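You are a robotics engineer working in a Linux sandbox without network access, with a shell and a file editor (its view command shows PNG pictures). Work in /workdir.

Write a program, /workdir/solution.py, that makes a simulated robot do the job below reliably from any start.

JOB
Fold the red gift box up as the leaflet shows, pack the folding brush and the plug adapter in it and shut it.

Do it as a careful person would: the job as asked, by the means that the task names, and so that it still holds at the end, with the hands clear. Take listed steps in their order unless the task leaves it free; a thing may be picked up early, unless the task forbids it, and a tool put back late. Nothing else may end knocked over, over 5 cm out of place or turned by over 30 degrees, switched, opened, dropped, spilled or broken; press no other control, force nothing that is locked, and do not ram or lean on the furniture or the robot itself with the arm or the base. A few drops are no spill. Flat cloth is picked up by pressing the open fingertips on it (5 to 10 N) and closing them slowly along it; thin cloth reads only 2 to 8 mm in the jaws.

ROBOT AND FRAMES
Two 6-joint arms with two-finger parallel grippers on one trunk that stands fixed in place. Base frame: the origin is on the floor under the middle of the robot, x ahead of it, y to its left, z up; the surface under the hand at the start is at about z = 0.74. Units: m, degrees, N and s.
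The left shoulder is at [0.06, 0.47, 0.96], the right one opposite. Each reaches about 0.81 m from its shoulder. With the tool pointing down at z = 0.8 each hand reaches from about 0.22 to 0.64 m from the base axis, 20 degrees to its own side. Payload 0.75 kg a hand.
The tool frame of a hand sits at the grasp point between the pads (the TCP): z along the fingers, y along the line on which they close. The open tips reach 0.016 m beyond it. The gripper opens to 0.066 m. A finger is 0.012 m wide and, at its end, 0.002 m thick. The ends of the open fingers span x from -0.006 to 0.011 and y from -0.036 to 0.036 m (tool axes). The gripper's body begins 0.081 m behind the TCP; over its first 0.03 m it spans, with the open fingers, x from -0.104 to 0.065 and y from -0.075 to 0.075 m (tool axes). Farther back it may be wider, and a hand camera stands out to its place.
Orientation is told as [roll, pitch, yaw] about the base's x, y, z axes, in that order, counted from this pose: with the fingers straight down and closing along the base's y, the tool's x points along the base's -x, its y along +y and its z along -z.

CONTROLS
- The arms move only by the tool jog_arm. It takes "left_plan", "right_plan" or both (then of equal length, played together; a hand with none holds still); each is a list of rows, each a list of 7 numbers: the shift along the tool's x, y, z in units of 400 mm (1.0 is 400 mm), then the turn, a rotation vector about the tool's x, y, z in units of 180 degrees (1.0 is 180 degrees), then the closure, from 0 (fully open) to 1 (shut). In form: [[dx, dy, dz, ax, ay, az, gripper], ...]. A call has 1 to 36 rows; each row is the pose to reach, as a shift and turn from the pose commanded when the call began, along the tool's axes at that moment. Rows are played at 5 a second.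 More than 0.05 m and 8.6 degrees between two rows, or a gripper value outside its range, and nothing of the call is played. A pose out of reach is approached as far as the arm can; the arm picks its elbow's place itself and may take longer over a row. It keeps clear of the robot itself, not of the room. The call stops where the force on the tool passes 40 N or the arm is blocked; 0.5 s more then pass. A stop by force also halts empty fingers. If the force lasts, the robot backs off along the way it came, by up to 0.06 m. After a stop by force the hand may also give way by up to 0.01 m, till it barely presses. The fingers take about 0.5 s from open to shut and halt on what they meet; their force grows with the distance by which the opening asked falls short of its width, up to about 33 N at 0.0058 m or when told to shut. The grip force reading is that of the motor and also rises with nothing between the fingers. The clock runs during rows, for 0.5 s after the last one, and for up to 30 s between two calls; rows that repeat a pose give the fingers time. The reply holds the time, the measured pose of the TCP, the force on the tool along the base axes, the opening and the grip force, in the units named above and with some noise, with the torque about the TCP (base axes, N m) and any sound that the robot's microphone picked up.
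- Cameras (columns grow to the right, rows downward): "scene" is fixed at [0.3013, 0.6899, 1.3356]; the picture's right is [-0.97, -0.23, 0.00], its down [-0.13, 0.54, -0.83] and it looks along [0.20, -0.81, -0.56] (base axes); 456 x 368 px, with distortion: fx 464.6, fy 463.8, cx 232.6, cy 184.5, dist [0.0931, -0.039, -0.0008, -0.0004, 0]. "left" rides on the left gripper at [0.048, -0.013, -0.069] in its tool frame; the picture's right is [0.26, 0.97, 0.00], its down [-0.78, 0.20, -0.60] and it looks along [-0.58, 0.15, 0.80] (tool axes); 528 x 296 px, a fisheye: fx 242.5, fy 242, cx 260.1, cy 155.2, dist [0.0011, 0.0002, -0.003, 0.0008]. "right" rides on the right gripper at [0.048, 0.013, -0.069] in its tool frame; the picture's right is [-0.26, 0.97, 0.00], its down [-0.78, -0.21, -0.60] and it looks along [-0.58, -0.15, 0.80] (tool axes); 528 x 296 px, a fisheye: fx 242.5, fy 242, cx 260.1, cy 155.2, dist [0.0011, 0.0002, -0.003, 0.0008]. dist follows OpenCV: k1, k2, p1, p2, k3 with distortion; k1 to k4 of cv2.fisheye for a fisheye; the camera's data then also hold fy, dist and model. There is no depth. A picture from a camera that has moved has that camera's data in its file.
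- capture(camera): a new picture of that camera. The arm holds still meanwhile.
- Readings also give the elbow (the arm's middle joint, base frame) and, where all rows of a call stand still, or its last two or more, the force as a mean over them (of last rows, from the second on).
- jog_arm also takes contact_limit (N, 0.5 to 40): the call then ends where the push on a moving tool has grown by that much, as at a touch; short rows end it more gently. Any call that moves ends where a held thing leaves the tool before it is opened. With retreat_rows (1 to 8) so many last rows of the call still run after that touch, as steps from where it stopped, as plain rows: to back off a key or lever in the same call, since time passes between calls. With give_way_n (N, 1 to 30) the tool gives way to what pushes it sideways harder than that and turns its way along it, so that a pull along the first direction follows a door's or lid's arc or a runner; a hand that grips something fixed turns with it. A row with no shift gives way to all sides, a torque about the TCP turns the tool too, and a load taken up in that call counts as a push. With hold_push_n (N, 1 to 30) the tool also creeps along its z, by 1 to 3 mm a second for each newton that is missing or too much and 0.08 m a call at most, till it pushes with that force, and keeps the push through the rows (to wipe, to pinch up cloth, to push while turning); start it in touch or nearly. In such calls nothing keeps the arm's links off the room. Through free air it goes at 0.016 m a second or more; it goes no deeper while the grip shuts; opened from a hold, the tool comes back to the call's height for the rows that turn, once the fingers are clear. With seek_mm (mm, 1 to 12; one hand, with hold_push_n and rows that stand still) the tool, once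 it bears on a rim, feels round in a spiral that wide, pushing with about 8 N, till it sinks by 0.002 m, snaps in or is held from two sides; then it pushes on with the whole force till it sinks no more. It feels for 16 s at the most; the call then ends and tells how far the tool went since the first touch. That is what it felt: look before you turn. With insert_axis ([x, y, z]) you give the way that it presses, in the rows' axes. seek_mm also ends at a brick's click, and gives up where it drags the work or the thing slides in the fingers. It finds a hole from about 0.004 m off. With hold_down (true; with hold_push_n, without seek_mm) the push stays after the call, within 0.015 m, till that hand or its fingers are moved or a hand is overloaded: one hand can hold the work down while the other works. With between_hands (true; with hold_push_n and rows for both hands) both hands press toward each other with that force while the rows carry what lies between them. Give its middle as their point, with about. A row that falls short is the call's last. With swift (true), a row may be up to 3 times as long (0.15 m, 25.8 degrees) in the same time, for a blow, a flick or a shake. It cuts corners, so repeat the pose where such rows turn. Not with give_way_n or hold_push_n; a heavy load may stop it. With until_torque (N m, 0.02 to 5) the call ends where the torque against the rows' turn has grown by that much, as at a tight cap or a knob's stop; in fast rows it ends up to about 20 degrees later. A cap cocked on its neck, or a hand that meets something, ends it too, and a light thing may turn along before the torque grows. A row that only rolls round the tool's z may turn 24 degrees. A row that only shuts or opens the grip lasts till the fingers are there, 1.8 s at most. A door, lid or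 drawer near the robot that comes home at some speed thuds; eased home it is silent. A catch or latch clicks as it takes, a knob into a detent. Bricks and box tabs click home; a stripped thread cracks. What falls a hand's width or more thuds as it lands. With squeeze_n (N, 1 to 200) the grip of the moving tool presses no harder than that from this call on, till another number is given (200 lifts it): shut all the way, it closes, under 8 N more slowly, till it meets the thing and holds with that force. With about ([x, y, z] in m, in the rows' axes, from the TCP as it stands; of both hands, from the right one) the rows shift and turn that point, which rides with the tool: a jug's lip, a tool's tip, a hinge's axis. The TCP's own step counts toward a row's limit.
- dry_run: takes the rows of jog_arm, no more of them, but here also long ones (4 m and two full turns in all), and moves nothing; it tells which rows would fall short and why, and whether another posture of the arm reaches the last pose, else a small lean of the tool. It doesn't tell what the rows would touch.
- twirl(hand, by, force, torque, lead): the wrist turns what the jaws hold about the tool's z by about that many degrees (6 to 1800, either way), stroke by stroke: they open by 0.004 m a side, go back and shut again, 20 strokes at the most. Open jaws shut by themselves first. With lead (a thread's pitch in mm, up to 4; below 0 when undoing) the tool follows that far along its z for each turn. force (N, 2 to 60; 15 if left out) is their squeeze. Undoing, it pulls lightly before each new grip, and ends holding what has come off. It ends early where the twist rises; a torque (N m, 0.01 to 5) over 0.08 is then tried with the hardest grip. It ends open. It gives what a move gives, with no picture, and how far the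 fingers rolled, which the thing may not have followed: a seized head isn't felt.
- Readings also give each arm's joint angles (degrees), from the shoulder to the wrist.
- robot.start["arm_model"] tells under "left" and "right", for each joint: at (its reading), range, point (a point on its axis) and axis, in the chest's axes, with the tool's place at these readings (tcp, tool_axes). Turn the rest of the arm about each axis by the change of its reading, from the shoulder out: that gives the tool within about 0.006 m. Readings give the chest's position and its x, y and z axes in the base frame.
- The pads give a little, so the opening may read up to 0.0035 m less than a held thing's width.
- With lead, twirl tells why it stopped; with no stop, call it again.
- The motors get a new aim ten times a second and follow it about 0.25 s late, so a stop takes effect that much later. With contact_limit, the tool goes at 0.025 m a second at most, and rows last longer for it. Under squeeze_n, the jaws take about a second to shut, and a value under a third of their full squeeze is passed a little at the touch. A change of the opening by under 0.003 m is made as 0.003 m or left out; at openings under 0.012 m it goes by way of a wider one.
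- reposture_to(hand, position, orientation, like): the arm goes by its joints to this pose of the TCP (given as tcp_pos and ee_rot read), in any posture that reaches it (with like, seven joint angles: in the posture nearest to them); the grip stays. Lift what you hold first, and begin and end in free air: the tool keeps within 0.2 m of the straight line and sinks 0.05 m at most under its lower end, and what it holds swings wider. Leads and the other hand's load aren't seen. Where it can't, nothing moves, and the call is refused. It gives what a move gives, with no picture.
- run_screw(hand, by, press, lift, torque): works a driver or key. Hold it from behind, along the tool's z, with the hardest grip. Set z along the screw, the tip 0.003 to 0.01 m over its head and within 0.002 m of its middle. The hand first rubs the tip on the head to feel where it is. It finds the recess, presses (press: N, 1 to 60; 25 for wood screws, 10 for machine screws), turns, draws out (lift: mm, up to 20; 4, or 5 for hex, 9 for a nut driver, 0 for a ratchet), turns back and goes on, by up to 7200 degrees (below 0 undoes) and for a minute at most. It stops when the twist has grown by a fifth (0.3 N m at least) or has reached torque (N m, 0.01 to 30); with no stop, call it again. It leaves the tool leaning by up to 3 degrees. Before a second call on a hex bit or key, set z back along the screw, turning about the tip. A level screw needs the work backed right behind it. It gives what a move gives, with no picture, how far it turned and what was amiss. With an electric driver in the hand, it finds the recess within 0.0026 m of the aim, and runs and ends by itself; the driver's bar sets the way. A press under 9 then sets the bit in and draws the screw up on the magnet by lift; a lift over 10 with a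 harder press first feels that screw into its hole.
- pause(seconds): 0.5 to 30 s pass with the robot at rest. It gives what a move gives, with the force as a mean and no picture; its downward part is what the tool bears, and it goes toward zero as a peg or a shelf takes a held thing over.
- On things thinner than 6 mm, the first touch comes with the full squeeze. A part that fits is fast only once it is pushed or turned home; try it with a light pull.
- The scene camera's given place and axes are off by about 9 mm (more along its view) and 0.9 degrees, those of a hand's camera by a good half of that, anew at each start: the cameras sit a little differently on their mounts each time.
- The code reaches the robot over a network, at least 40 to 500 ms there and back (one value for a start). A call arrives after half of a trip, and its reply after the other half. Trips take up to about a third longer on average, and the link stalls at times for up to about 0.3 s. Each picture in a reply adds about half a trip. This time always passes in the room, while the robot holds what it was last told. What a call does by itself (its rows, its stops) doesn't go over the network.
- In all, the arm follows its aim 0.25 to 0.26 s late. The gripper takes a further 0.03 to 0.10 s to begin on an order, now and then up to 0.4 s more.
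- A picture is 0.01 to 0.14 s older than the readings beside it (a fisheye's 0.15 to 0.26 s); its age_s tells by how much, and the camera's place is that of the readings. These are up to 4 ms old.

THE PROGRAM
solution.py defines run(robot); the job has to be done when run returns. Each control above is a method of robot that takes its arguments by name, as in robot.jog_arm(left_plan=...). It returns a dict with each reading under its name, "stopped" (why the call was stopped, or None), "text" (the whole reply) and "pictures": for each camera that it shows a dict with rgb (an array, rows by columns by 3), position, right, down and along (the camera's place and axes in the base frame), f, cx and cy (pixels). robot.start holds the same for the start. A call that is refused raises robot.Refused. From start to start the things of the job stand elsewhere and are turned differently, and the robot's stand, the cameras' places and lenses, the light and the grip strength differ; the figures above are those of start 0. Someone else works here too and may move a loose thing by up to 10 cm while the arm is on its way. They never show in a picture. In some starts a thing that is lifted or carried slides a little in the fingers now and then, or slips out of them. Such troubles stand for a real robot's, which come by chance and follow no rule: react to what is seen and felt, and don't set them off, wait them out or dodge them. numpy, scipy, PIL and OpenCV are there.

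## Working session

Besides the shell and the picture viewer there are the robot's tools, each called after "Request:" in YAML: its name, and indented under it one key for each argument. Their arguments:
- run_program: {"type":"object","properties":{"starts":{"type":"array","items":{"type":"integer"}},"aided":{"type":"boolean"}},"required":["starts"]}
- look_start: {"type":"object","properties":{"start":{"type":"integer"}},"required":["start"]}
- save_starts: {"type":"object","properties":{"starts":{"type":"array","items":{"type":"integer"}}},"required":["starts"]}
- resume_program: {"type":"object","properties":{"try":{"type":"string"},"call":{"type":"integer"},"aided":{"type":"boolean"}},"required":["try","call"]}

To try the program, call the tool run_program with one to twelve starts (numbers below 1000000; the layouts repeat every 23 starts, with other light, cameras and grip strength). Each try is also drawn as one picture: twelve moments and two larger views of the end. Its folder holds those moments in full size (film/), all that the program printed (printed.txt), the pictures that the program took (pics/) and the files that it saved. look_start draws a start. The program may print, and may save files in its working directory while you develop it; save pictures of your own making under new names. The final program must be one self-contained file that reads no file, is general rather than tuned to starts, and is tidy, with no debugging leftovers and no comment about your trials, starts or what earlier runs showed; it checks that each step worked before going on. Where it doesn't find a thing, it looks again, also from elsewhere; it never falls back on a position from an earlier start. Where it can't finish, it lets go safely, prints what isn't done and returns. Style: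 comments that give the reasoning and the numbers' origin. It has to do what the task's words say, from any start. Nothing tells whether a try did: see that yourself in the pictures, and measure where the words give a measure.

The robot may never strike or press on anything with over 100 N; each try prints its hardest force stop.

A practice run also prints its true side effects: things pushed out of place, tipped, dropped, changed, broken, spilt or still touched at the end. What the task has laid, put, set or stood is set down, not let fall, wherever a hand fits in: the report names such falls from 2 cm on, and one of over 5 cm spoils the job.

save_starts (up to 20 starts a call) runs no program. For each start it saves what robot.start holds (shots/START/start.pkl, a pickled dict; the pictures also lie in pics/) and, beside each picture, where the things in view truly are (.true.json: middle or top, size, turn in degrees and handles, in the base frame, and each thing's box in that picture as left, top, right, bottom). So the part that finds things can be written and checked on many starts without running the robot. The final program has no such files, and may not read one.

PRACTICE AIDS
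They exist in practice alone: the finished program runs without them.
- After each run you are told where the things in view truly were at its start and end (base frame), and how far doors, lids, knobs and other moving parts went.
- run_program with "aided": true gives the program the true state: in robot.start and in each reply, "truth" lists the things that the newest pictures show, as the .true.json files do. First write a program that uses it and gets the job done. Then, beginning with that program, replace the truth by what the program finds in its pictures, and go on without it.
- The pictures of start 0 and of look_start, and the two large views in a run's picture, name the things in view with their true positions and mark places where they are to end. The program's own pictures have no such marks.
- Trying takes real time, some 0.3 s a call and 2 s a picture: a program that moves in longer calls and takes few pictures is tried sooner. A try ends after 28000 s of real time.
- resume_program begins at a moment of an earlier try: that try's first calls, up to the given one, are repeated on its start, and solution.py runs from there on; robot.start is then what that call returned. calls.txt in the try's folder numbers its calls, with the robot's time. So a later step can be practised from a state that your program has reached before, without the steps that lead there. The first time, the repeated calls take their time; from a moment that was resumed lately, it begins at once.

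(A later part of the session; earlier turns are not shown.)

Request:
run_program:
  starts: [8,1,5]
  aided: true

```text
start 8: the program ran to its end; ended at 430 s after 248 calls; force stops 0; side effects: none; picture: runs/069_start8/film.png
truly, at the start (base frame, m): red gift box middle [0.355, -0.144, 0.741], turned 2.0 degrees; folding brush middle [0.575, -0.019, 0.75], turned 47.0 degrees; red gift box inside top [0.355, -0.142, 0.743], turned 2.0 degrees; plug adapter middle [0.59, -0.214, 0.751], turned -128.0 degrees; red gift box lid middle [0.348, 0.041, 0.741], turned to -0.0 degrees (shut 90.0, open 0.0); red gift box back wall middle [0.352, -0.049, 0.741], turned to -0.0 degrees (shut 90.0, open 0.0); red gift box lid flap middle [0.344, 0.126, 0.741], turned to -0.0 degrees (shut 90.0, open 0.0); red gift box right lid wing middle [0.456, 0.049, 0.741], turned to 0.0 degrees (shut 90.0, open 0.0); red gift box left lid wing middle [0.24, 0.04, 0.741], turned to 0.0 degrees (shut 90.0, open 0.0); red gift box right back ear middle [0.472, -0.047, 0.741], turned to 0.0 degrees (shut 90.0, open 0.0); red gift box left back ear middle [0.232, -0.056, 0.741], turned to 0.0 degrees (shut 90.0, open 0.0); short finger middle [0.465, 0.195, 0.76], turned -90.0 degrees; red gift box inner wall middle [0.362, -0.302, 0.741], turned to -0.0 degrees (shut 90.0, open 0.0); red gift box wall top middle [0.361, -0.271, 0.741], turned to -0.0 degrees (shut 90.0, open 0.0); red gift box front wall middle [0.359, -0.239, 0.741], turned to -0.0 degrees (shut 90.0, open 0.0); red gift box right side middle [0.475, -0.139, 0.741], turned to -0.0 degrees (shut 90.0, open 0.0)
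truly, at the end (base frame, m): red gift box middle [0.357, -0.111, 0.742], turned -6.0 degrees; folding brush middle [0.575, -0.019, 0.75], turned 47.0 degrees; red gift box inside top [0.357, -0.109, 0.743], turned -6.0 degrees; plug adapter middle [0.59, -0.214, 0.751], turned -128.0 degrees; red gift box left front ear middle [0.228, -0.189, 0.742], turned to 0.2 degrees (shut 90.0, open 0.0); red gift box inner wall middle [0.341, -0.26, 0.762], turned to 40.0 degrees (shut 90.0, open 0.0); red gift box front wall middle [0.347, -0.205, 0.742], turned to -0.0 degrees (shut 90.0, open 0.0); red gift box left side middle [0.238, -0.097, 0.742], turned to 0.1 degrees (shut 90.0, open 0.0); red gift box left lid wing middle [0.27, 0.088, 0.742], turned to 0.1 degrees (shut 90.0, open 0.0); red gift box wall top middle [0.343, -0.237, 0.742], turned to 4.3 degrees (shut 90.0, open 0.0); red gift box left back ear middle [0.248, -0.005, 0.742], turned to 0.2 degrees (shut 90.0, open 0.0); red gift box lid middle [0.378, 0.074, 0.742], turned to -0.0 degrees (shut 90.0, open 0.0); red gift box back wall middle [0.368, -0.016, 0.741], turned to 0.0 degrees (shut 90.0, open 0.0); red gift box lid flap middle [0.387, 0.158, 0.742], turned to -0.0 degrees (shut 90.0, open 0.0); red gift box right front ear middle [0.466, -0.216, 0.742], turned to 0.2 degrees (shut 90.0, open 0.0); red gift box right side middle [0.477, -0.124, 0.742], turned to 0.3 degrees (shut 90.0, open 0.0)
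truly, parts that move: red gift box lid turns from 90 (shut) to 0 (open) degrees: -0 at the start, -0.1 to -0 on the way, -0 at the end; red gift box back wall turns from 90 (shut) to 0 (open) degrees: -0 at the start, -0 to 0.1 on the way, 0 at the end; red gift box lid flap turns from 90 (shut) to 0 (open) degrees: -0 at the start, -0 to -0 on the way, -0 at the end; red gift box right lid wing turns from 90 (shut) to 0 (open) degrees: 0 at the start, 0 to 0.1 on the way, 0.1 at the end; red gift box left lid wing turns from 90 (shut) to 0 (open) degrees: 0 at the start, 0 to 0.1 on the way, 0.1 at the end; red gift box right back ear turns from 90 (shut) to 0 (open) degrees: 0 at the start, 0 to 0.4 on the way, 0.4 at the end; red gift box left back ear turns from 90 (shut) to 0 (open) degrees: 0 at the start, 0 to 0.2 on the way, 0.2 at the end; red gift box inner wall turns from 90 (shut) to 0 (open) degrees: -0 at the start, -0 to 76 on the way, 40 at the end

start 1: the program ran to its end; ended at 329 s after 187 calls; force stops 0; side effects: none; picture: runs/069_start1/film.png
truly, at the start (base frame, m): red gift box middle [0.361, -0.077, 0.741], turned -28.0 degrees; folding brush middle [0.572, -0.182, 0.75], turned -164.0 degrees; red gift box inside top [0.362, -0.075, 0.743], turned -28.0 degrees; plug adapter middle [0.655, 0.159, 0.751], turned -44.0 degrees; lamp lens middle [0.487, 0.735, 0.753], turned -90.0 degrees; red gift box right front ear middle [0.424, -0.214, 0.741], turned to -0.0 degrees (shut 90.0, open 0.0); red gift box front wall middle [0.316, -0.161, 0.741], turned to -0.0 degrees (shut 90.0, open 0.0); red gift box wall top middle [0.302, -0.189, 0.741], turned to -0.0 degrees (shut 90.0, open 0.0); red gift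 box inner wall middle [0.287, -0.217, 0.741], turned to -0.0 degrees (shut 90.0, open 0.0); heat dial middle [0.487, 0.796, 0.748], turned -50.0 degrees; air baffle middle [0.52, 0.635, 0.752], turned -90.0 degrees; medium roller middle [0.559, 0.734, 0.771], turned -90.0 degrees; small roller middle [0.487, 0.859, 0.771], turned -90.0 degrees; red gift box right side middle [0.467, -0.133, 0.741], turned to -0.0 degrees (shut 90.0, open 0.0); center button middle [0.5, 0.555, 0.749], turned -90.0 degrees; small roller middle [0.559, 0.796, 0.771], turned -90.0 degrees
truly, at the end (base frame, m): red gift box middle [0.327, -0.01, 0.742], turned -29.0 degrees; folding brush middle [0.572, -0.182, 0.75], turned -164.0 degrees; red gift box inside top [0.327, -0.008, 0.743], turned -29.0 degrees; plug adapter middle [0.655, 0.159, 0.751], turned -44.0 degrees; red gift box inner wall middle [0.258, -0.134, 0.767], turned to 62.9 degrees (shut 90.0, open 0.0); red gift box front wall middle [0.28, -0.093, 0.742], turned to -0.0 degrees (shut 90.0, open 0.0); red gift box left back ear middle [0.266, 0.13, 0.742], turned to 0.8 degrees (shut 90.0, open 0.0); red gift box wall top middle [0.265, -0.121, 0.742], turned to 2.8 degrees (shut 90.0, open 0.0); red gift box left lid wing middle [0.323, 0.208, 0.744], turned to 5.8 degrees (shut 90.0, open 0.0); red gift box left side middle [0.221, 0.049, 0.742], turned to 0.2 degrees (shut 90.0, open 0.0); red gift box left front ear middle [0.177, -0.032, 0.742], turned to 0.1 degrees (shut 90.0, open 0.0); red gift box right front ear middle [0.387, -0.149, 0.745], turned to 0.6 degrees (shut 90.0, open 0.0); red gift box back wall middle [0.373, 0.074, 0.742], turned to -0.0 degrees (shut 90.0, open 0.0); red gift box lid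 middle [0.416, 0.153, 0.741], turned to 0.0 degrees (shut 90.0, open 0.0); red gift box right side middle [0.432, -0.068, 0.745], turned to 7.0 degrees (shut 90.0, open 0.0); red gift box lid flap middle [0.457, 0.227, 0.742], turned to 0.3 degrees (shut 90.0, open 0.0)
truly, parts that move: red gift box right front ear turns from 90 (shut) to 0 (open) degrees: -0 at the start, -0 to 0.8 on the way, 0.6 at the end; red gift box front wall turns from 90 (shut) to 0 (open) degrees: -0 at the start, -0.5 to 4.1 on the way, -0 at the end; red gift box wall top turns from 90 (shut) to 0 (open) degrees: -0 at the start, -0 to 11.8 on the way, 2.8 at the end; red gift box inner wall turns from 90 (shut) to 0 (open) degrees: -0 at the start, -0 to 119.3 on the way, 62.9 at the end; red gift box right side turns from 90 (shut) to 0 (open) degrees: -0 at the start, -0 to 7 on the way, 7 at the end; red gift box left front ear turns from 90 (shut) to 0 (open) degrees: -0 at the start, -0.1 to 0.2 on the way, 0.1 at the end; red gift box left side turns from 90 (shut) to 0 (open) degrees: -0 at the start, -0 to 0.2 on the way, 0.2 at the end; red gift box back wall turns from 90 (shut) to 0 (open) degrees: -0 at the start, -0.1 to 3.8 on the way, -0 at the end

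start 5: the program ran to its end; ended at 339 s after 214 calls; force stops 0; side effects: none; picture: runs/069_start5/film.png
truly, at the start (base frame, m): red gift box middle [0.402, 0.045, 0.741], turned 35.0 degrees; folding brush middle [0.682, 0.152, 0.75], turned -130.0 degrees; red gift box inside top [0.401, 0.046, 0.743], turned 35.0 degrees; plug adapter middle [0.596, -0.167, 0.751], turned -72.0 degrees; red gift box right lid wing middle [0.381, 0.261, 0.741], turned to 0.0 degrees (shut 90.0, open 0.0); red gift box lid middle [0.294, 0.196, 0.741], turned to -0.0 degrees (shut 90.0, open 0.0); red gift box right back ear middle [0.446, 0.19, 0.741], turned to 0.0 degrees (shut 90.0, open 0.0); red gift box back wall middle [0.346, 0.123, 0.741], turned to -0.0 degrees (shut 90.0, open 0.0); short finger middle [0.515, 0.245, 0.76], turned -90.0 degrees; red gift box lid flap middle [0.245, 0.266, 0.741], turned to -0.0 degrees (shut 90.0, open 0.0); long finger middle [0.515, 0.295, 0.766], turned -90.0 degrees; red gift box left front ear middle [0.357, -0.1, 0.741], turned to -0.0 degrees (shut 90.0, open 0.0); red gift box right side middle [0.5, 0.115, 0.741], turned to -0.0 degrees (shut 90.0, open 0.0); long finger middle [0.565, 0.245, 0.766], turned -90.0 degrees; red gift box left lid wing middle [0.205, 0.136, 0.741], turned to 0.0 degrees (shut 90.0, open 0.0); red gift box left side middle [0.304, -0.025, 0.741], turned to -0.0 degrees (shut 90.0, open 0.0)
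truly, at the end (base frame, m): red gift box middle [0.445, -0.006, 0.742], turned 22.0 degrees; folding brush middle [0.682, 0.152, 0.75], turned -130.0 degrees; red gift box inside top [0.444, -0.005, 0.743], turned 22.0 degrees; plug adapter middle [0.601, -0.175, 0.751], turned -65.0 degrees; red gift box left lid wing middle [0.277, 0.129, 0.752], turned to 30.6 degrees (shut 90.0, open 0.0); red gift box left side middle [0.333, -0.051, 0.742], turned to 0.9 degrees (shut 90.0, open 0.0); red gift box lid middle [0.376, 0.165, 0.742], turned to 0.1 degrees (shut 90.0, open 0.0); red gift box left front ear middle [0.368, -0.137, 0.742], turned to 0.9 degrees (shut 90.0, open 0.0); red gift box back wall middle [0.409, 0.082, 0.742], turned to -0.0 degrees (shut 90.0, open 0.0); red gift box lid flap middle [0.344, 0.245, 0.742], turned to 0.1 degrees (shut 90.0, open 0.0); red gift box left back ear middle [0.299, 0.035, 0.742], turned to 0.3 degrees (shut 90.0, open 0.0); red gift box front wall middle [0.48, -0.095, 0.742], turned to -0.0 degrees (shut 90.0, open 0.0); red gift box right lid wing middle [0.475, 0.209, 0.742], turned to 0.4 degrees (shut 90.0, open 0.0); red gift box wall top middle [0.492, -0.124, 0.742], turned to 0.5 degrees (shut 90.0, open 0.0); red gift box right back ear middle [0.516, 0.122, 0.758], turned to -0.4 degrees (shut 90.0, open 0.0); red gift box inner wall middle [0.504, -0.154, 0.742], turned to 0.1 degrees (shut 90.0, open 0.0)
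truly, parts that move: red gift box right lid wing turns from 90 (shut) to 0 (open) degrees: 0 at the start, 0 to 0.5 on the way, 0.4 at the end; red gift box lid turns from 90 (shut) to 0 (open) degrees: -0 at the start, -4.1 to 0.1 on the way, 0.1 at the end; red gift box right back ear turns from 90 (shut) to 0 (open) degrees: 0 at the start, -0.4 to 0.1 on the way, -0.4 at the end; red gift box back wall turns from 90 (shut) to 0 (open) degrees: -0 at the start, -1.5 to 0.1 on the way, -0 at the end; red gift box lid flap turns from 90 (shut) to 0 (open) degrees: -0 at the start, -0 to 0.3 on the way, 0.1 at the end; red gift box left front ear turns from 90 (shut) to 0 (open) degrees: -0 at the start, -0 to 0.9 on the way, 0.9 at the end; red gift box right side turns from 90 (shut) to 0 (open) degrees: -0 at the start, -0 to 73 on the way, 36.8 at the end; red gift box left lid wing turns from 90 (shut) to 0 (open) degrees: 0 at the start, 0 to 59 on the way, 30.6 at the end
```

```bash
cd /workdir; cat runs/069_start8/dev.txt | cut -c1-150 | head -90
```

```text
   find fold 0.66 [572. -24.]
   find plug 0.51 [ 580.8 -212.6]
(355 -145 2.0)  | err -0 -1 -0.4  edge -0.356
MARK s0 108 pics 35 wall 75 cpu 20 sim 200
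108 station R ('rim', -1)
112  glance r 0.000 0.2 0.8 -0.3
113      r off 1,-1,-0 tips -1.4,-127.4,7.9 -2.1,-192.9,-0.2 F 1,-0,3 gap 66.0 (355 -144 2.4) 
114      r off -2,7,0 tips -3.1,-122.6,8.4 -2.8,-188.1,0.0 F -4,-4,3 gap 66.0 (355 -132 2.2) 
114   anchor -2.0 10.3  err -2 -2 -0.5 
115      r off 0,0,0 tips -2.9,-122.9,8.4 -3.1,-188.4,0.0 F -4,-3,2 gap 66.0 (355 -132 2.3) 
116      r off -0,-1,-0 tips -3.1,-124.4,2.5 -3.8,-190.2,0.6 F -5,-4,9 gap 65.8 (355 -132 2.3) 
117      r off -0,-1,-1 tips -3.0,-124.3,2.2 -3.7,-190.1,0.6 F -4,-3,19 gap 65.8 (355 -132 2.3) 
118      r off -0,-0,-1 tips -3.1,-124.4,2.4 -3.8,-187.8,0.6 F -3,-3,19 gap 63.4 (355 -132 2.3) 
119      r off -0,-0,-1 tips -3.1,-124.4,2.4 -3.8,-187.8,0.6 F -3,-3,19 gap 63.4 (355 -132 2.3) 
119   grip r off -0,-0,-1 tips -3.1,-124.4,2.4 -3.8,-187.8,0.6 F -3,-3,19 gap 63.4 (355 -132 2.3) 
119   anchor -0.1 -1.1  err -2 -3 -0.6 
120      r off 1,1,-1 tips -2.7,-124.6,3.5 -3.4,-164.9,46.3 F -7,-7,25 gap 58.8 (355 -132 2.3) rim=14 inner=41
121      r off 1,-0,-0 tips -2.5,-124.6,3.2 -3.1,-168.8,50.6 F 3,3,7 gap 64.8 (355 -131 2.2) rim=4 inner=18
122      r off -0,1,0 tips -1.7,-128.8,48.1 -2.5,-185.9,81.3 F 4,5,-3 gap 66.0 (352 -132 2.7) rim=4 inner=18
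126  glance r 0.000 -0.9 2.9 0.4
127      r off 1,1,1 tips -0.6,-118.2,4.3 -1.3,-184.2,2.1 F -1,-0,2 gap 66.0 (352 -132 2.7) rim=4 inner=18
128      r off 0,1,-1 tips -0.9,-118.6,2.2 -1.6,-184.6,0.1 F 1,-1,16 gap 66.0 (352 -132 2.7) rim=4 inner=18
129      r off 0,-1,-1 tips -1.0,-118.8,2.3 -1.7,-181.9,0.7 F -2,-3,17 gap 63.1 (352 -133 2.7) rim=4 inner=19
130      r off 0,-1,-0 tips -1.0,-118.8,2.4 -1.8,-181.9,0.8 F -2,-3,17 gap 63.1 (352 -133 2.7) rim=4 inner=19
130   grip r off 0,-1,-0 tips -1.0,-118.8,2.4 -1.8,-181.9,0.8 F -2,-3,17 gap 63.1 (352 -133 2.7) rim=4 inner=19
130   anchor 0.1 0.3  err 0 1 -0.6 rim+14 inner-19
131      r off 0,2,-4 tips -0.6,-120.4,4.0 -1.2,-154.7,40.2 F -5,-6,19 gap 49.9 (352 -132 2.7) rim=7 inner=76
132      r off 1,0,-0 tips -0.7,-120.5,3.3 -1.7,-164.7,50.6 F 4,3,6 gap 64.8 (353 -130 2.9) rim=5 inner=41
133      r off -0,0,0 tips -0.8,-126.1,48.3 -1.6,-183.2,81.5 F 4,4,-3 gap 66.0 (350 -132 3.3) rim=4 inner=41
137  glance r 0.003 -8.4 -0.5 -0.1
138      r off 1,-0,1 tips -7.6,-119.4,3.8 -9.0,-185.4,3.5 F 2,-0,2 gap 66.0 (350 -132 3.3) rim=4 inner=41
139      r off 0,-0,-1 tips -8.6,-119.5,2.3 -10.1,-185.3,2.0 F 2,0,14 gap 65.8 (350 -132 3.3) rim=4 inner=41
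140      r off 0,-2,-0 tips -8.5,-119.4,2.5 -9.8,-172.4,2.6 F -3,-4,13 gap 53.0 (350 -133 3.1) rim=4 inner=41
141      r off 0,-4,-0 tips -8.5,-119.3,2.7 -9.6,-160.5,2.7 F -2,-5,13 gap 41.3 (350 -134 3.2) rim=6 inner=50
142      r off 0,-4,-0 tips -8.6,-119.6,2.5 -9.3,-146.2,2.6 F -3,-5,13 gap 26.6 (350 -134 3.2) rim=10 inner=63
143      r off 0,-6,-1 tips -8.3,-119.3,2.5 -8.6,-134.7,2.6 F -4,-6,15 gap 15.4 (350 -134 3.1) rim=12 inner=72
144      r off 1,-1,-0 tips -8.8,-128.1,2.7 -8.9,-134.1,2.7 F -3,-4,5 gap 6.0 (352 -125 2.5) rim=15 inner=74
145      r off 1,-0,-0 tips -8.6,-128.0,2.8 -8.6,-134.0,2.8 F -2,-3,6 gap 6.0 (352 -125 2.5) rim=15 inner=74
145   grip r off 1,-0,-0 tips -8.6,-128.0,2.8 -8.6,-134.0,2.8 F -2,-3,6 gap 6.0 (352 -125 2.5) rim=15 inner=74
145   anchor 1.0 -0.3  err -7 -8 -0.4 rim+30 inner-74
146      r off 1,1,0 tips -8.7,-127.3,3.1 -9.3,-177.2,3.1 F -2,-2,2 gap 49.9 (351 -102 2.4) rim=4 inner=41
147      r off 1,0,-1 tips -8.5,-128.0,72.3 -9.0,-177.9,72.4 F -1,-1,-4 gap 49.9 (351 -102 2.4) rim=4 inner=41
153 look 0.002 0.002 (351 -103 1.7) rim=45 | err -1 -0 -0.6 rim+41 inner-41
153 station R ('right_side', -1)
157  glance r 0.000 0.2 0.1 0.4
158      r off 0,0,1 tips 86.9,-0.5,3.7 152.9,-1.0,1.6 F -9,-7,2 gap 66.0 (351 -102 2.4) rim=4 inner=41
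159      r off 1,1,-1 tips 87.7,-0.1,2.2 153.7,-0.5,0.2 F 4,3,19 gap 66.0 (351 -102 2.4) rim=4 inner=41
160      r off 1,-0,-0 tips 88.0,-0.3,2.5 148.5,-0.5,1.0 F 9,7,10 gap 60.5 (350 -103 2.1) rim=4 inner=41
161      r off 0,-0,-0 tips 88.0,-0.4,2.4 148.5,-0.6,0.9 F 9,7,10 gap 60.5 (350 -103 2.1) rim=4 inner=41
161   grip r off 0,-0,-0 tips 88.0,-0.4,2.4 148.5,-0.6,0.9 F 9,7,10 gap 60.5 (350 -103 2.1) rim=4 inner=41
161   anchor 0.4 -0.4  err 1 -0 -0.0 rim+41 inner-41
162      r off -12,-5,-21 tips 93.6,-2.2,3.4 94.1,-2.2,3.9 F 0,0,6 gap 0.7 (353 -105 1.6) rim=4 inner=41
TROUBLE the edge slipped off the finger
163      r off -6,-7,-13 tips 95.7,-3.8,6.0 107.2,-3.4,18.2 F -1,-2,-1 gap 16.8 (351 -106 1.4) rim=4 inner=41
164      r off 0,0,-1 tips 72.8,3.7,45.1 84.1,3.9,57.6 F 3,5,-5 gap 16.8 (351 -106 1.4) rim=4 inner=41
169 look 0.002 0.002 (350 -107 0.7) rim=45 | err -1 -1 -0.8 rim+41 inner-41
172  glance r 0.004 0.6 -2.4 0.9
180 look 0.002 0.002 (366 -114 -0.2) rim=45 | err -1 -1 -0.7 rim+40 inner-40
180  shifted (366 -114 -0.2) rim=45 | err -1 -1 -0.7 rim+40 inner-40
183  glance r 0.000 -1.1 0.0 0.1
191 look 0.002 0.002 (354 -108 -3.3) rim=39 | err -1 -1 -0.6 rim+34 inner-40
191  shifted (354 -108 -3.3) rim=39 | err -1 -1 -0.6 rim+34 inner-40
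194  glance r 0.004 1.2 1.1 0.7
202 look 0.002 0.002 (358 -116 -3.6) rim=38 | err -1 -1 -0.7 rim+33 inner-40
202  shifted (358 -116 -3.6) rim=38 | err -1 -1 -0.7 rim+33 inner-40
205  glance r 0.004 0.4 0.5 0.1
213 look 0.002 0.002 (352 -110 -4.4) rim=37 | err -0 -1 -0.6 rim+33 inner-40
213  shifted (352 -110 -4.4) rim=37 | err -0 -1 -0.6 rim+33 inner-40
216  glance r 0.004 0.2 0.3 0.0
224 look 0.002 0.002 (358 -115 -4.7) rim=38 | err -1 -0 -0.7 rim+34 inner-40
224  shifted (358 -115 -4.7) rim=38 | err -1 -0 -0.7 rim+34 inner-40
227  glance r 0.004 0.9 0.6 0.7
235 look 0.002 0.002 (350 -111 -6.1) rim=38 | err -1 -0 -0.6 rim+33 inner-40
235  shifted (350 -111 -6.1) rim=38 | err -1 -0 -0.6 rim+33 inner-40
238  glance r 0.004 0.1 0.4 0.0
246 look 0.003 0.003 (357 -112 -6.7) rim=37 | err -0 -1 -0.5 rim+33 inner-40
246  shifted (357 -112 -6.7) rim=37 | err -0 -1 -0.5 rim+33 inner-40
TROUBLE the box did not get to where the next step can be reached
248 look 0.003 0.003 (357 -112 -6.8) rim=37 | err -0 -1 -0.5 rim+33 inner-40
```

```bash
cd /workdir; ls; wc -l src/*; cat mk.sh; cat exp.py; ls runs | tail -20
```

```text
cal1.pkl
cal5.pkl
cal6.pkl
dev.py
devlib.py
devrun.py
exp.py
exp2.py
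exp3.py
exp_wings.py
explib.py
fake.py
full.py
lib.py
mk.sh
mont.py
old
old2
pics
resume.pkl
runs
shots
solution.py
src
start0
t.py
t2.py
t3.py
v
  255 src/arm.py
  222 src/bench.py
   97 src/box.py
   71 src/calibrate.py
  265 src/fold.py
  123 src/geo.py
  109 src/items.py
   34 src/main.py
  185 src/pack.py
   70 src/room.py
   53 src/shape.py
  150 src/shut.py
  253 src/station.py
  218 src/vision.py
 2105 total
cd /workdir; FILES=""; for f in geo shape arm box vision calibrate room items bench station fold pack shut main; do [ -f src/$f.py ] && FILES="$FILES src/$f.py"; done
cat $FILES > full.py
cat full.py devrun.py "$@" > devlib.py
python3 -c "import ast;ast.parse(open('devlib.py').read())"
cat > solution.py <<'F'
import sys,shutil
sys.path.insert(0,'/workdir'); sys.dont_write_bytecode=True
shutil.copy('/workdir/devlib.py','devlib_used.py')
import devlib
def run(robot): devlib.run(robot)
F
def body(b,resumed):
    chain(b,resumed,0); b.verbose=True
    for name in ('rim','right_side','left_wing'):
        try:
            arm,c,_=ratchet_station(b,[name]); b.verbose=True; lever_up(b,arm,*c)
            if name!='right_side':
                pinch_root(b,arm,*c); b.release(arm,50); b.leave(arm,move(0,0,70)@arm.goal)
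        except Trouble as e: print('TROUBLE',e); b.back_off()
        b.verbose=False; b.look()
064_start8
065_start0
065_start1
065_start10
065_start11
065_start2
065_start3
065_start4
065_start5
065_start6
065_start7
065_start8
065_start9
066_start1
066_start8
067_start8
068_start8
069_start1
069_start5
069_start8
```

```bash
cd /workdir; cat src/fold.py
```

```text
# ----------------------------------------------------------------- folding
# A crease that is held for 5 s keeps about 0.63 of its bend beyond 8 degrees, so all
# that has to stay up by itself is bent well past its place.

SET = 25                          # rows that make those 5 s
SPINS = 1, -1                     # which finger is the inner one
# A panel's length out from its crease, and where along the crease it is taken (mm).
SPANS = {"right_side": (57, 0), "left_side": (57, 0), "right_wing": (50, 202), "left_wing": (50, -202),
         "flap": (48.4, 0), "rim": (63.5, 0)}
BASE_PLACES = list(product((-25, 0, 25), (0, 15, 30, 45)))
END_PLACES = [(0, 165), (0, 210), (0, -155)]


def spanning(name, spin, roll, gap, out=-3, up=0):
    return straddle(FLAT.hinge(name), roll, gap, spin, out, SPANS[name][1], up)


def ratchet_poses(name, spin):
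    return np.array([spanning(name, spin, roll, gap, up=up)
                     for roll, gap, up in ((0, 66, 65), (-4, 66, 0), (25, 60, 0), (48, 66, 0), (48, 45, 0), (0, 4, 0))])


def rest_angle(bend):
    return 0.63 * (bend - 8)


def span_of(box, name):
    """How far a panel reaches out from its crease, and how high (mm)."""
    angle = np.radians(box[name] + (box["inner"] if name == "rim" else 0))
    return SPANS[name][0] * np.cos(angle) + CARD * np.sin(angle), SPANS[name][0] * np.sin(angle)


def stroke(bench, arm, name, spin):
    """Bend a panel up that lies too low for a finger to get under it.

    One fingertip presses inside the crease while the other clamps the far edge, lightly
    enough not to buckle the card, and the hand rolls up about the first.
    """
    def at(*where):
        return spanning(name, spin, *where)

    span, height = span_of(bench.box, name)
    inset = min((66 - span) / 2, 8)
    wide = span + 2 * inset
    # At this roll the outer fingertip is 2 mm lower: beside the edge, but not dragging on the table.
    low = -1.7
    if inset > 3:
        bench.approach(arm, at(low, wide, -inset, 25 + height), wide)
        bench.work(arm, at(low, wide, -inset), step=0.008)
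    else:
        # The fingers barely span it: the outer one comes down beyond the edge and feels for it.
        bench.approach(arm, at(-7, wide, 3, 30), wide)
        bench.work(arm, at(-7, wide, 3, 5), step=0.008, hold=1)
        outward = (bench.box.pose @ FLAT.hinge(name))[:3, 0]
        bench.work(arm, at(-7, wide, -6, 5), push=-4 * outward - 1.5 * Z, step=0.003, hold=1)
        inset = arm.gap - span
        bench.anchor(arm, at(-7, arm.gap, -inset, 5))
        bench.work(arm, at(-7, wide, -inset, 5), hold=1)
        bench.work(arm, at(low, wide, -inset), push=3, step=0.003, degrees=1.5)
    bench.go(arm, arm.goal, push=18, hold=1)
    bench.expect(**{name: bench.box[name]})
    gap = bench.grip(arm, bench.box.pose @ at(low, span + inset - 1, -inset), 8, push=18)
    if gap < span - 0.5 - height / 8:
        raise Trouble("the fingertip slid over the crease")
    bench.anchor(arm, at(low, gap, -inset))
    bench.work(arm, *at(np.linspace(low, 48, 14), gap, -inset), push=15, hold=SET - 5)
    if arm.gap < gap - 15:
        raise Trouble("the edge slipped off the finger")
    bench.expect(**{name: rest_angle(bench.box[name] + 50 + inset / 2)})
    bench.work(arm, at(48, 66, -inset), push=8, gap=66, hold=3)
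    bench.leave(arm, bench.box.pose @ at(30, 66, 3, 45))


def lever_up(bench, arm, name, spin):
    while span_of(bench.box, name)[1] < 0.62 * SPANS[name][0]:
        stroke(bench, arm, name, spin)


def pinch_root(bench, arm, name, spin):
    """From 38 degrees on, a panel's edge slides up the pad, and shutting the fingers stands it upright."""
    span, height = span_of(bench.box, name)
    bench.approach(arm, spanning(name, spin, 0, span + 14, -4, 12 + height), span + 14)
    bench.work(arm, spanning(name, spin, 0, span + 14, -4), step=0.008)
    bench.go(arm, arm.goal, push=12, hold=1)
    bench.expect(**{name: bench.box[name]})
    for gap in np.linspace(span, 8, 4):
        bench.work(arm, spanning(name, spin, 0, gap, -4), gap=gap, push=12, hold=1, squeeze_n=10)
    pinch = spanning(name, spin, 0, CARD, -CARD / 2)
    if not 1.2 < bench.grip(arm, bench.box.pose @ pinch, 10, push=3) < 8:
        raise Trouble("the panel did not stand up between the fingers")
    bench.anchor(arm, pinch)


def ratchet_station(bench, names):
    return bench.station([Way((name, spin), ratchet_poses(name, spin), 66) for name, spin in product(names, SPINS)])


def raise_side(bench, names):
    arm, choice, _ = ratchet_station(bench, names)
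    lever_up(bench, arm, *choice)


def raise_wing(bench, names):
    """Stand a wing up and lean it in by 45 degrees."""
    arm, choice, _ = ratchet_station(bench, names)
    lever_up(bench, arm, *choice)
    pinch_root(bench, arm, *choice)
    bench.expect(**{choice[0]: 69})
    bench.work(arm, *spanning(*choice, np.linspace(0, 45, 10), CARD, -CARD / 2, 4), push=2, hold=SET)
    bench.work(arm, spanning(*choice, 0, CARD, -3, 2))
    bench.release(arm, 50, bench.box.pose @ spanning(*choice, 0, 50, -8, 2))
    bench.leave(arm, bench.box.pose @ spanning(*choice, 0, 50, -8, 65))


def overbend_side(bench, names):
    """Push a side over to 152 degrees with one pad, 47 mm from the crease: then it stays upright."""
    def at(name, spin, angle):
        x, _, z = np.moveaxis(1000 * apply(turn(1, -np.asarray(angle)), mm(47, 0, -CARD / 2)), -1, 0)
        return straddle(bench.box.hinge(name), 0, 40, spin, x - 40, 0, z - CARD / 2)

    ways = [Way((name, spin), np.array([move(0, 0, 35) @ at(name, spin, 45), *at(name, spin, (45, 90, 152))]), 40)
            for name, spin in product(names, SPINS)]
    arm, (name, spin), hold = bench.station(ways, holds(bench.box, END_PLACES, 40))
    bench.hold(bench.other(arm), hold, 6)
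    start = bench.box[name] - 14
    bench.approach(arm, move(0, 0, 35) @ at(name, spin, start), 40)
    bench.expect(**{name: 89}, **{ear: -14 for ear in EARS if PANELS[ear].parent == name})
    bench.work(arm, *at(name, spin, np.linspace(start, 135, 11)))
    down = (bench.box.pose @ bench.box.hinge(name) @ turn(1, -152))[:3, 2]
    bench.work(arm, at(name, spin, 152), push=12 * down, step=0.003, hold=SET + 5)
    bench.work(arm, *at(name, spin, np.linspace(135, 75, 8)))
    bench.leave(arm)
    bench.leave(bench.other(arm))


def fold_ear(bench, names):
    """Pinch an ear from above, 38 mm from its crease, and swing it in to 150 degrees."""
    def at(name, spin, angle, side=88):
        x, y = np.sign(PANELS[name].corners[0])
        frame = bench.box.but(**{PANELS[name].parent: side, name: angle}).frames()[name]
        axes = np.transpose([-x * spin * Y, spin * Z, -x * X])
        return frame @ move(x * (146.5 - 13), y * (63.2 + 38), CARD / 2) @ pose(axes) @ FINGERTIP

    ways = [Way((name, spin), np.array([move(0, 0, 30) @ at(name, spin, -14), *at(name, spin, np.linspace(-14, 150, 8)),
                                        move(0, 0, 35) @ at(name, spin, 90)]), 26)
            for name, spin in product(names, SPINS)]
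    arm, (name, spin), hold = bench.station(ways, holds(bench.box, END_PLACES, 40))
    bench.hold(bench.other(arm), hold, 6)
    start = bench.box[name]
    first = at(name, spin, start, bench.box[PANELS[name].parent])
    bench.approach(arm, move(0, 0, 30) @ first, 30)
    bench.work(arm, first, step=0.008)
    if not 1.2 < bench.grip(arm, arm.goal, 8) < 6:
        raise Trouble("the ear was missed")
    bench.expect(**{name: 89})
    bench.work(arm, *at(name, spin, np.linspace(start, 150, 22)), push=1, hold=SET)
    bench.work(arm, *at(name, spin, np.linspace(150, 90, 8)), push=1)
    bench.release(arm, 20)
    bench.leave(arm)
    bench.leave(bench.other(arm))


def swung(crease, grip, angle, roll, outward=0.0):
    """A pinch with its fingertips carried round a crease by `angle`, but the hand rolled by only `roll`."""
    axis = FLAT.hinge(crease) @ move(0, 0, -CARD / 2)
    tips = inv(axis) @ grip @ inv(FINGERTIP)
    place = apply(turn(1, -angle) @ move(outward, 0, 0), tips[:3, 3])
    return axis @ pose(p=place) @ turn(1, -roll) @ pose(tips[:3, :3]) @ FINGERTIP


def raise_front(bench, _):
    """Stand the inner wall up and lift the front wall by it."""
    def at(spin, angle):
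        return swung("front", spanning("rim", spin, 0, CARD, -CARD / 2), angle, 0.12 * angle)

    ways = [Way(spin, np.array([*ratchet_poses("rim", spin), *at(spin, np.linspace(0, 92, 5)),
                                move(0, 0, 70) @ at(spin, 60)]), 5, slice(6, None)) for spin in SPINS]
    arm, spin, hold = bench.station(ways, holds(bench.box, BASE_PLACES, 10))
    lever_up(bench, arm, "rim", spin)
    pinch_root(bench, arm, "rim", spin)
    bench.hold(bench.other(arm), hold, 8)
    bench.expect(front=49, rim=30, inner=7)
    bench.work(arm, *at(spin, np.linspace(0, 90, 22)), hold=SET)
    bench.work(arm, *at(spin, np.linspace(90, 60, 8)))
    bench.release(arm, 50)
    bench.leave(arm, move(0, 0, 70) @ arm.goal)
    bench.leave(bench.other(arm))


# Rolling the inner wall over: angles of front, rim and inner wall; the hand's roll; the outer
# finger's distance from the front wall; the inner finger's place on the inner wall.
ROLL_OVER = np.array([(39, 30, 7, 28, 30, 44), (80, 40, 7, 28, 20, 44), (82, 66, 10, 28, 10, 44),
                      (84, 83, 15, 25, 4, 44), (86, 90, 25, 14, 3, 45), (88, 95, 35, 0, 3, 47),
                      (88, 95, 50, 0, 4, 49), (88, 95, 64, 0, 4, 50)], float)


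def cupping(box, spin, keys):
    """One finger behind the front wall and the other on the inner wall's back. Gives poses and gaps."""
    front, rim, inner, roll, free, reach = keys.T
    frames = box.but(front=front, rim=rim, inner=inner).frames()
    tip = frames["inner"] @ move(0, -PANELS["inner"].distance - reach, 0)
    height = 1000 * (inv(frames["front"]) @ tip)[:, 2, 3]
    gaps = np.minimum(64, (height + free) / np.cos(np.radians(roll - 90 + front)))
    return straddle(pose(p=tip[:, :3, 3]) @ turn(2, -90), -roll, gaps, spin), gaps


def roll_inner_wall(bench, _):
    """Roll the inner wall over the ears, shut the fingers on both walls and press its tabs home."""
    def across(spin, gap, y, z=9):
        return straddle(move(0, y, z) @ turn(2, -90), 0, gap, spin)

    keys = ROLL_OVER
    ways = []
    for spin in SPINS:
        poses = cupping(bench.box, spin, keys)[0]
        ways.append(Way(spin, np.array([move(0, -20, 45) @ poses[0], *poses, across(spin, 12, -57),
                                        across(spin, 64, -31, 80)]), 64, slice(5)))
    arm, spin, hold = bench.station(ways, holds(bench.box, BASE_PLACES, 10))
    bench.hold(bench.other(arm), hold, 8)
    poses, gaps = cupping(bench.box, spin, keys)
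    bench.approach(arm, move(0, -20, 45) @ poses[0], gaps[0])
    bench.work(arm, move(0, -10, 0) @ poses[0])
    bench.expect(front=90, rim=81, inner=98)
    for k in range(len(keys) - 1):
        poses, gaps = cupping(bench.box, spin, np.linspace(keys[k], keys[k + 1], 7)[1:])
        bench.play(arm, arm.ik(bench.box.pose @ poses), gap=gaps, hold=2, push=3 * (k > 1))
        if k == 2:                # the wall is now between the fingers, and needs the holder's room
            bench.leave(bench.other(arm))
            bench.park(bench.other(arm))
    bench.work(arm, across(spin, 31, -41), gap=31, step=0.003, hold=2)
    for gap in (25, 20, 16, 12.5):
        bench.work(arm, across(spin, gap, gap - 69.5), gap=gap, step=0.004, hold=3)
    bench.grip(arm, arm.goal, 6)
    gripped = arm.goal
    for depth, force in ((2, 5), (4, 10), (5, 15), (5, 22)):
        bench.go(arm, move(0, 0, -depth) @ gripped, push=force, step=0.002, hold=3)
        if "click" in bench.reply["text"] and force >= 10:
            break
    bench.release(arm, 64)
    bench.leave(arm, move(0, 0, 80) @ arm.goal)


def raise_back(bench, _):
    """Stand the flap up and lift lid and back wall by it; the lid's own crease stays flat."""
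    def at(spin, angle, roll=0.0):
        grip = spanning("flap", spin, 0, CARD, -CARD / 2)
        return swung("back", grip, angle, roll, np.minimum(angle / 3, 3))

    ways = [Way(spin, np.array([*ratchet_poses("flap", spin), *at(spin, np.linspace(0, 95, 6)),
                                at(spin, 42, 52), at(spin, 44, 15) @ move(0, 0, -60)]), CARD, slice(6, None))
            for spin in SPINS]
    arm, spin, hold = bench.station(ways, holds(bench.box, BASE_PLACES, 10))
    lever_up(bench, arm, "flap", spin)
    pinch_root(bench, arm, "flap", spin)
    bench.hold(bench.other(arm), hold, 8)
    bench.expect(flap=52, back=40, lid=2)
    bench.work(arm, *at(spin, np.linspace(0, 94, 30)), hold=SET)
    # On the way up the flap was bent back, so it is set again on the way down.
    bench.work(arm, *at(spin, np.linspace(94, 55, 10)), *at(spin, *np.linspace((55, 0), (42, 52), 12).T), hold=SET)
    bench.work(arm, *at(spin, 44, np.linspace(48, 15, 6)))
    bench.release(arm, 40)
    bench.leave(arm, arm.goal @ move(0, 0, -60))
    bench.leave(bench.other(arm))
```

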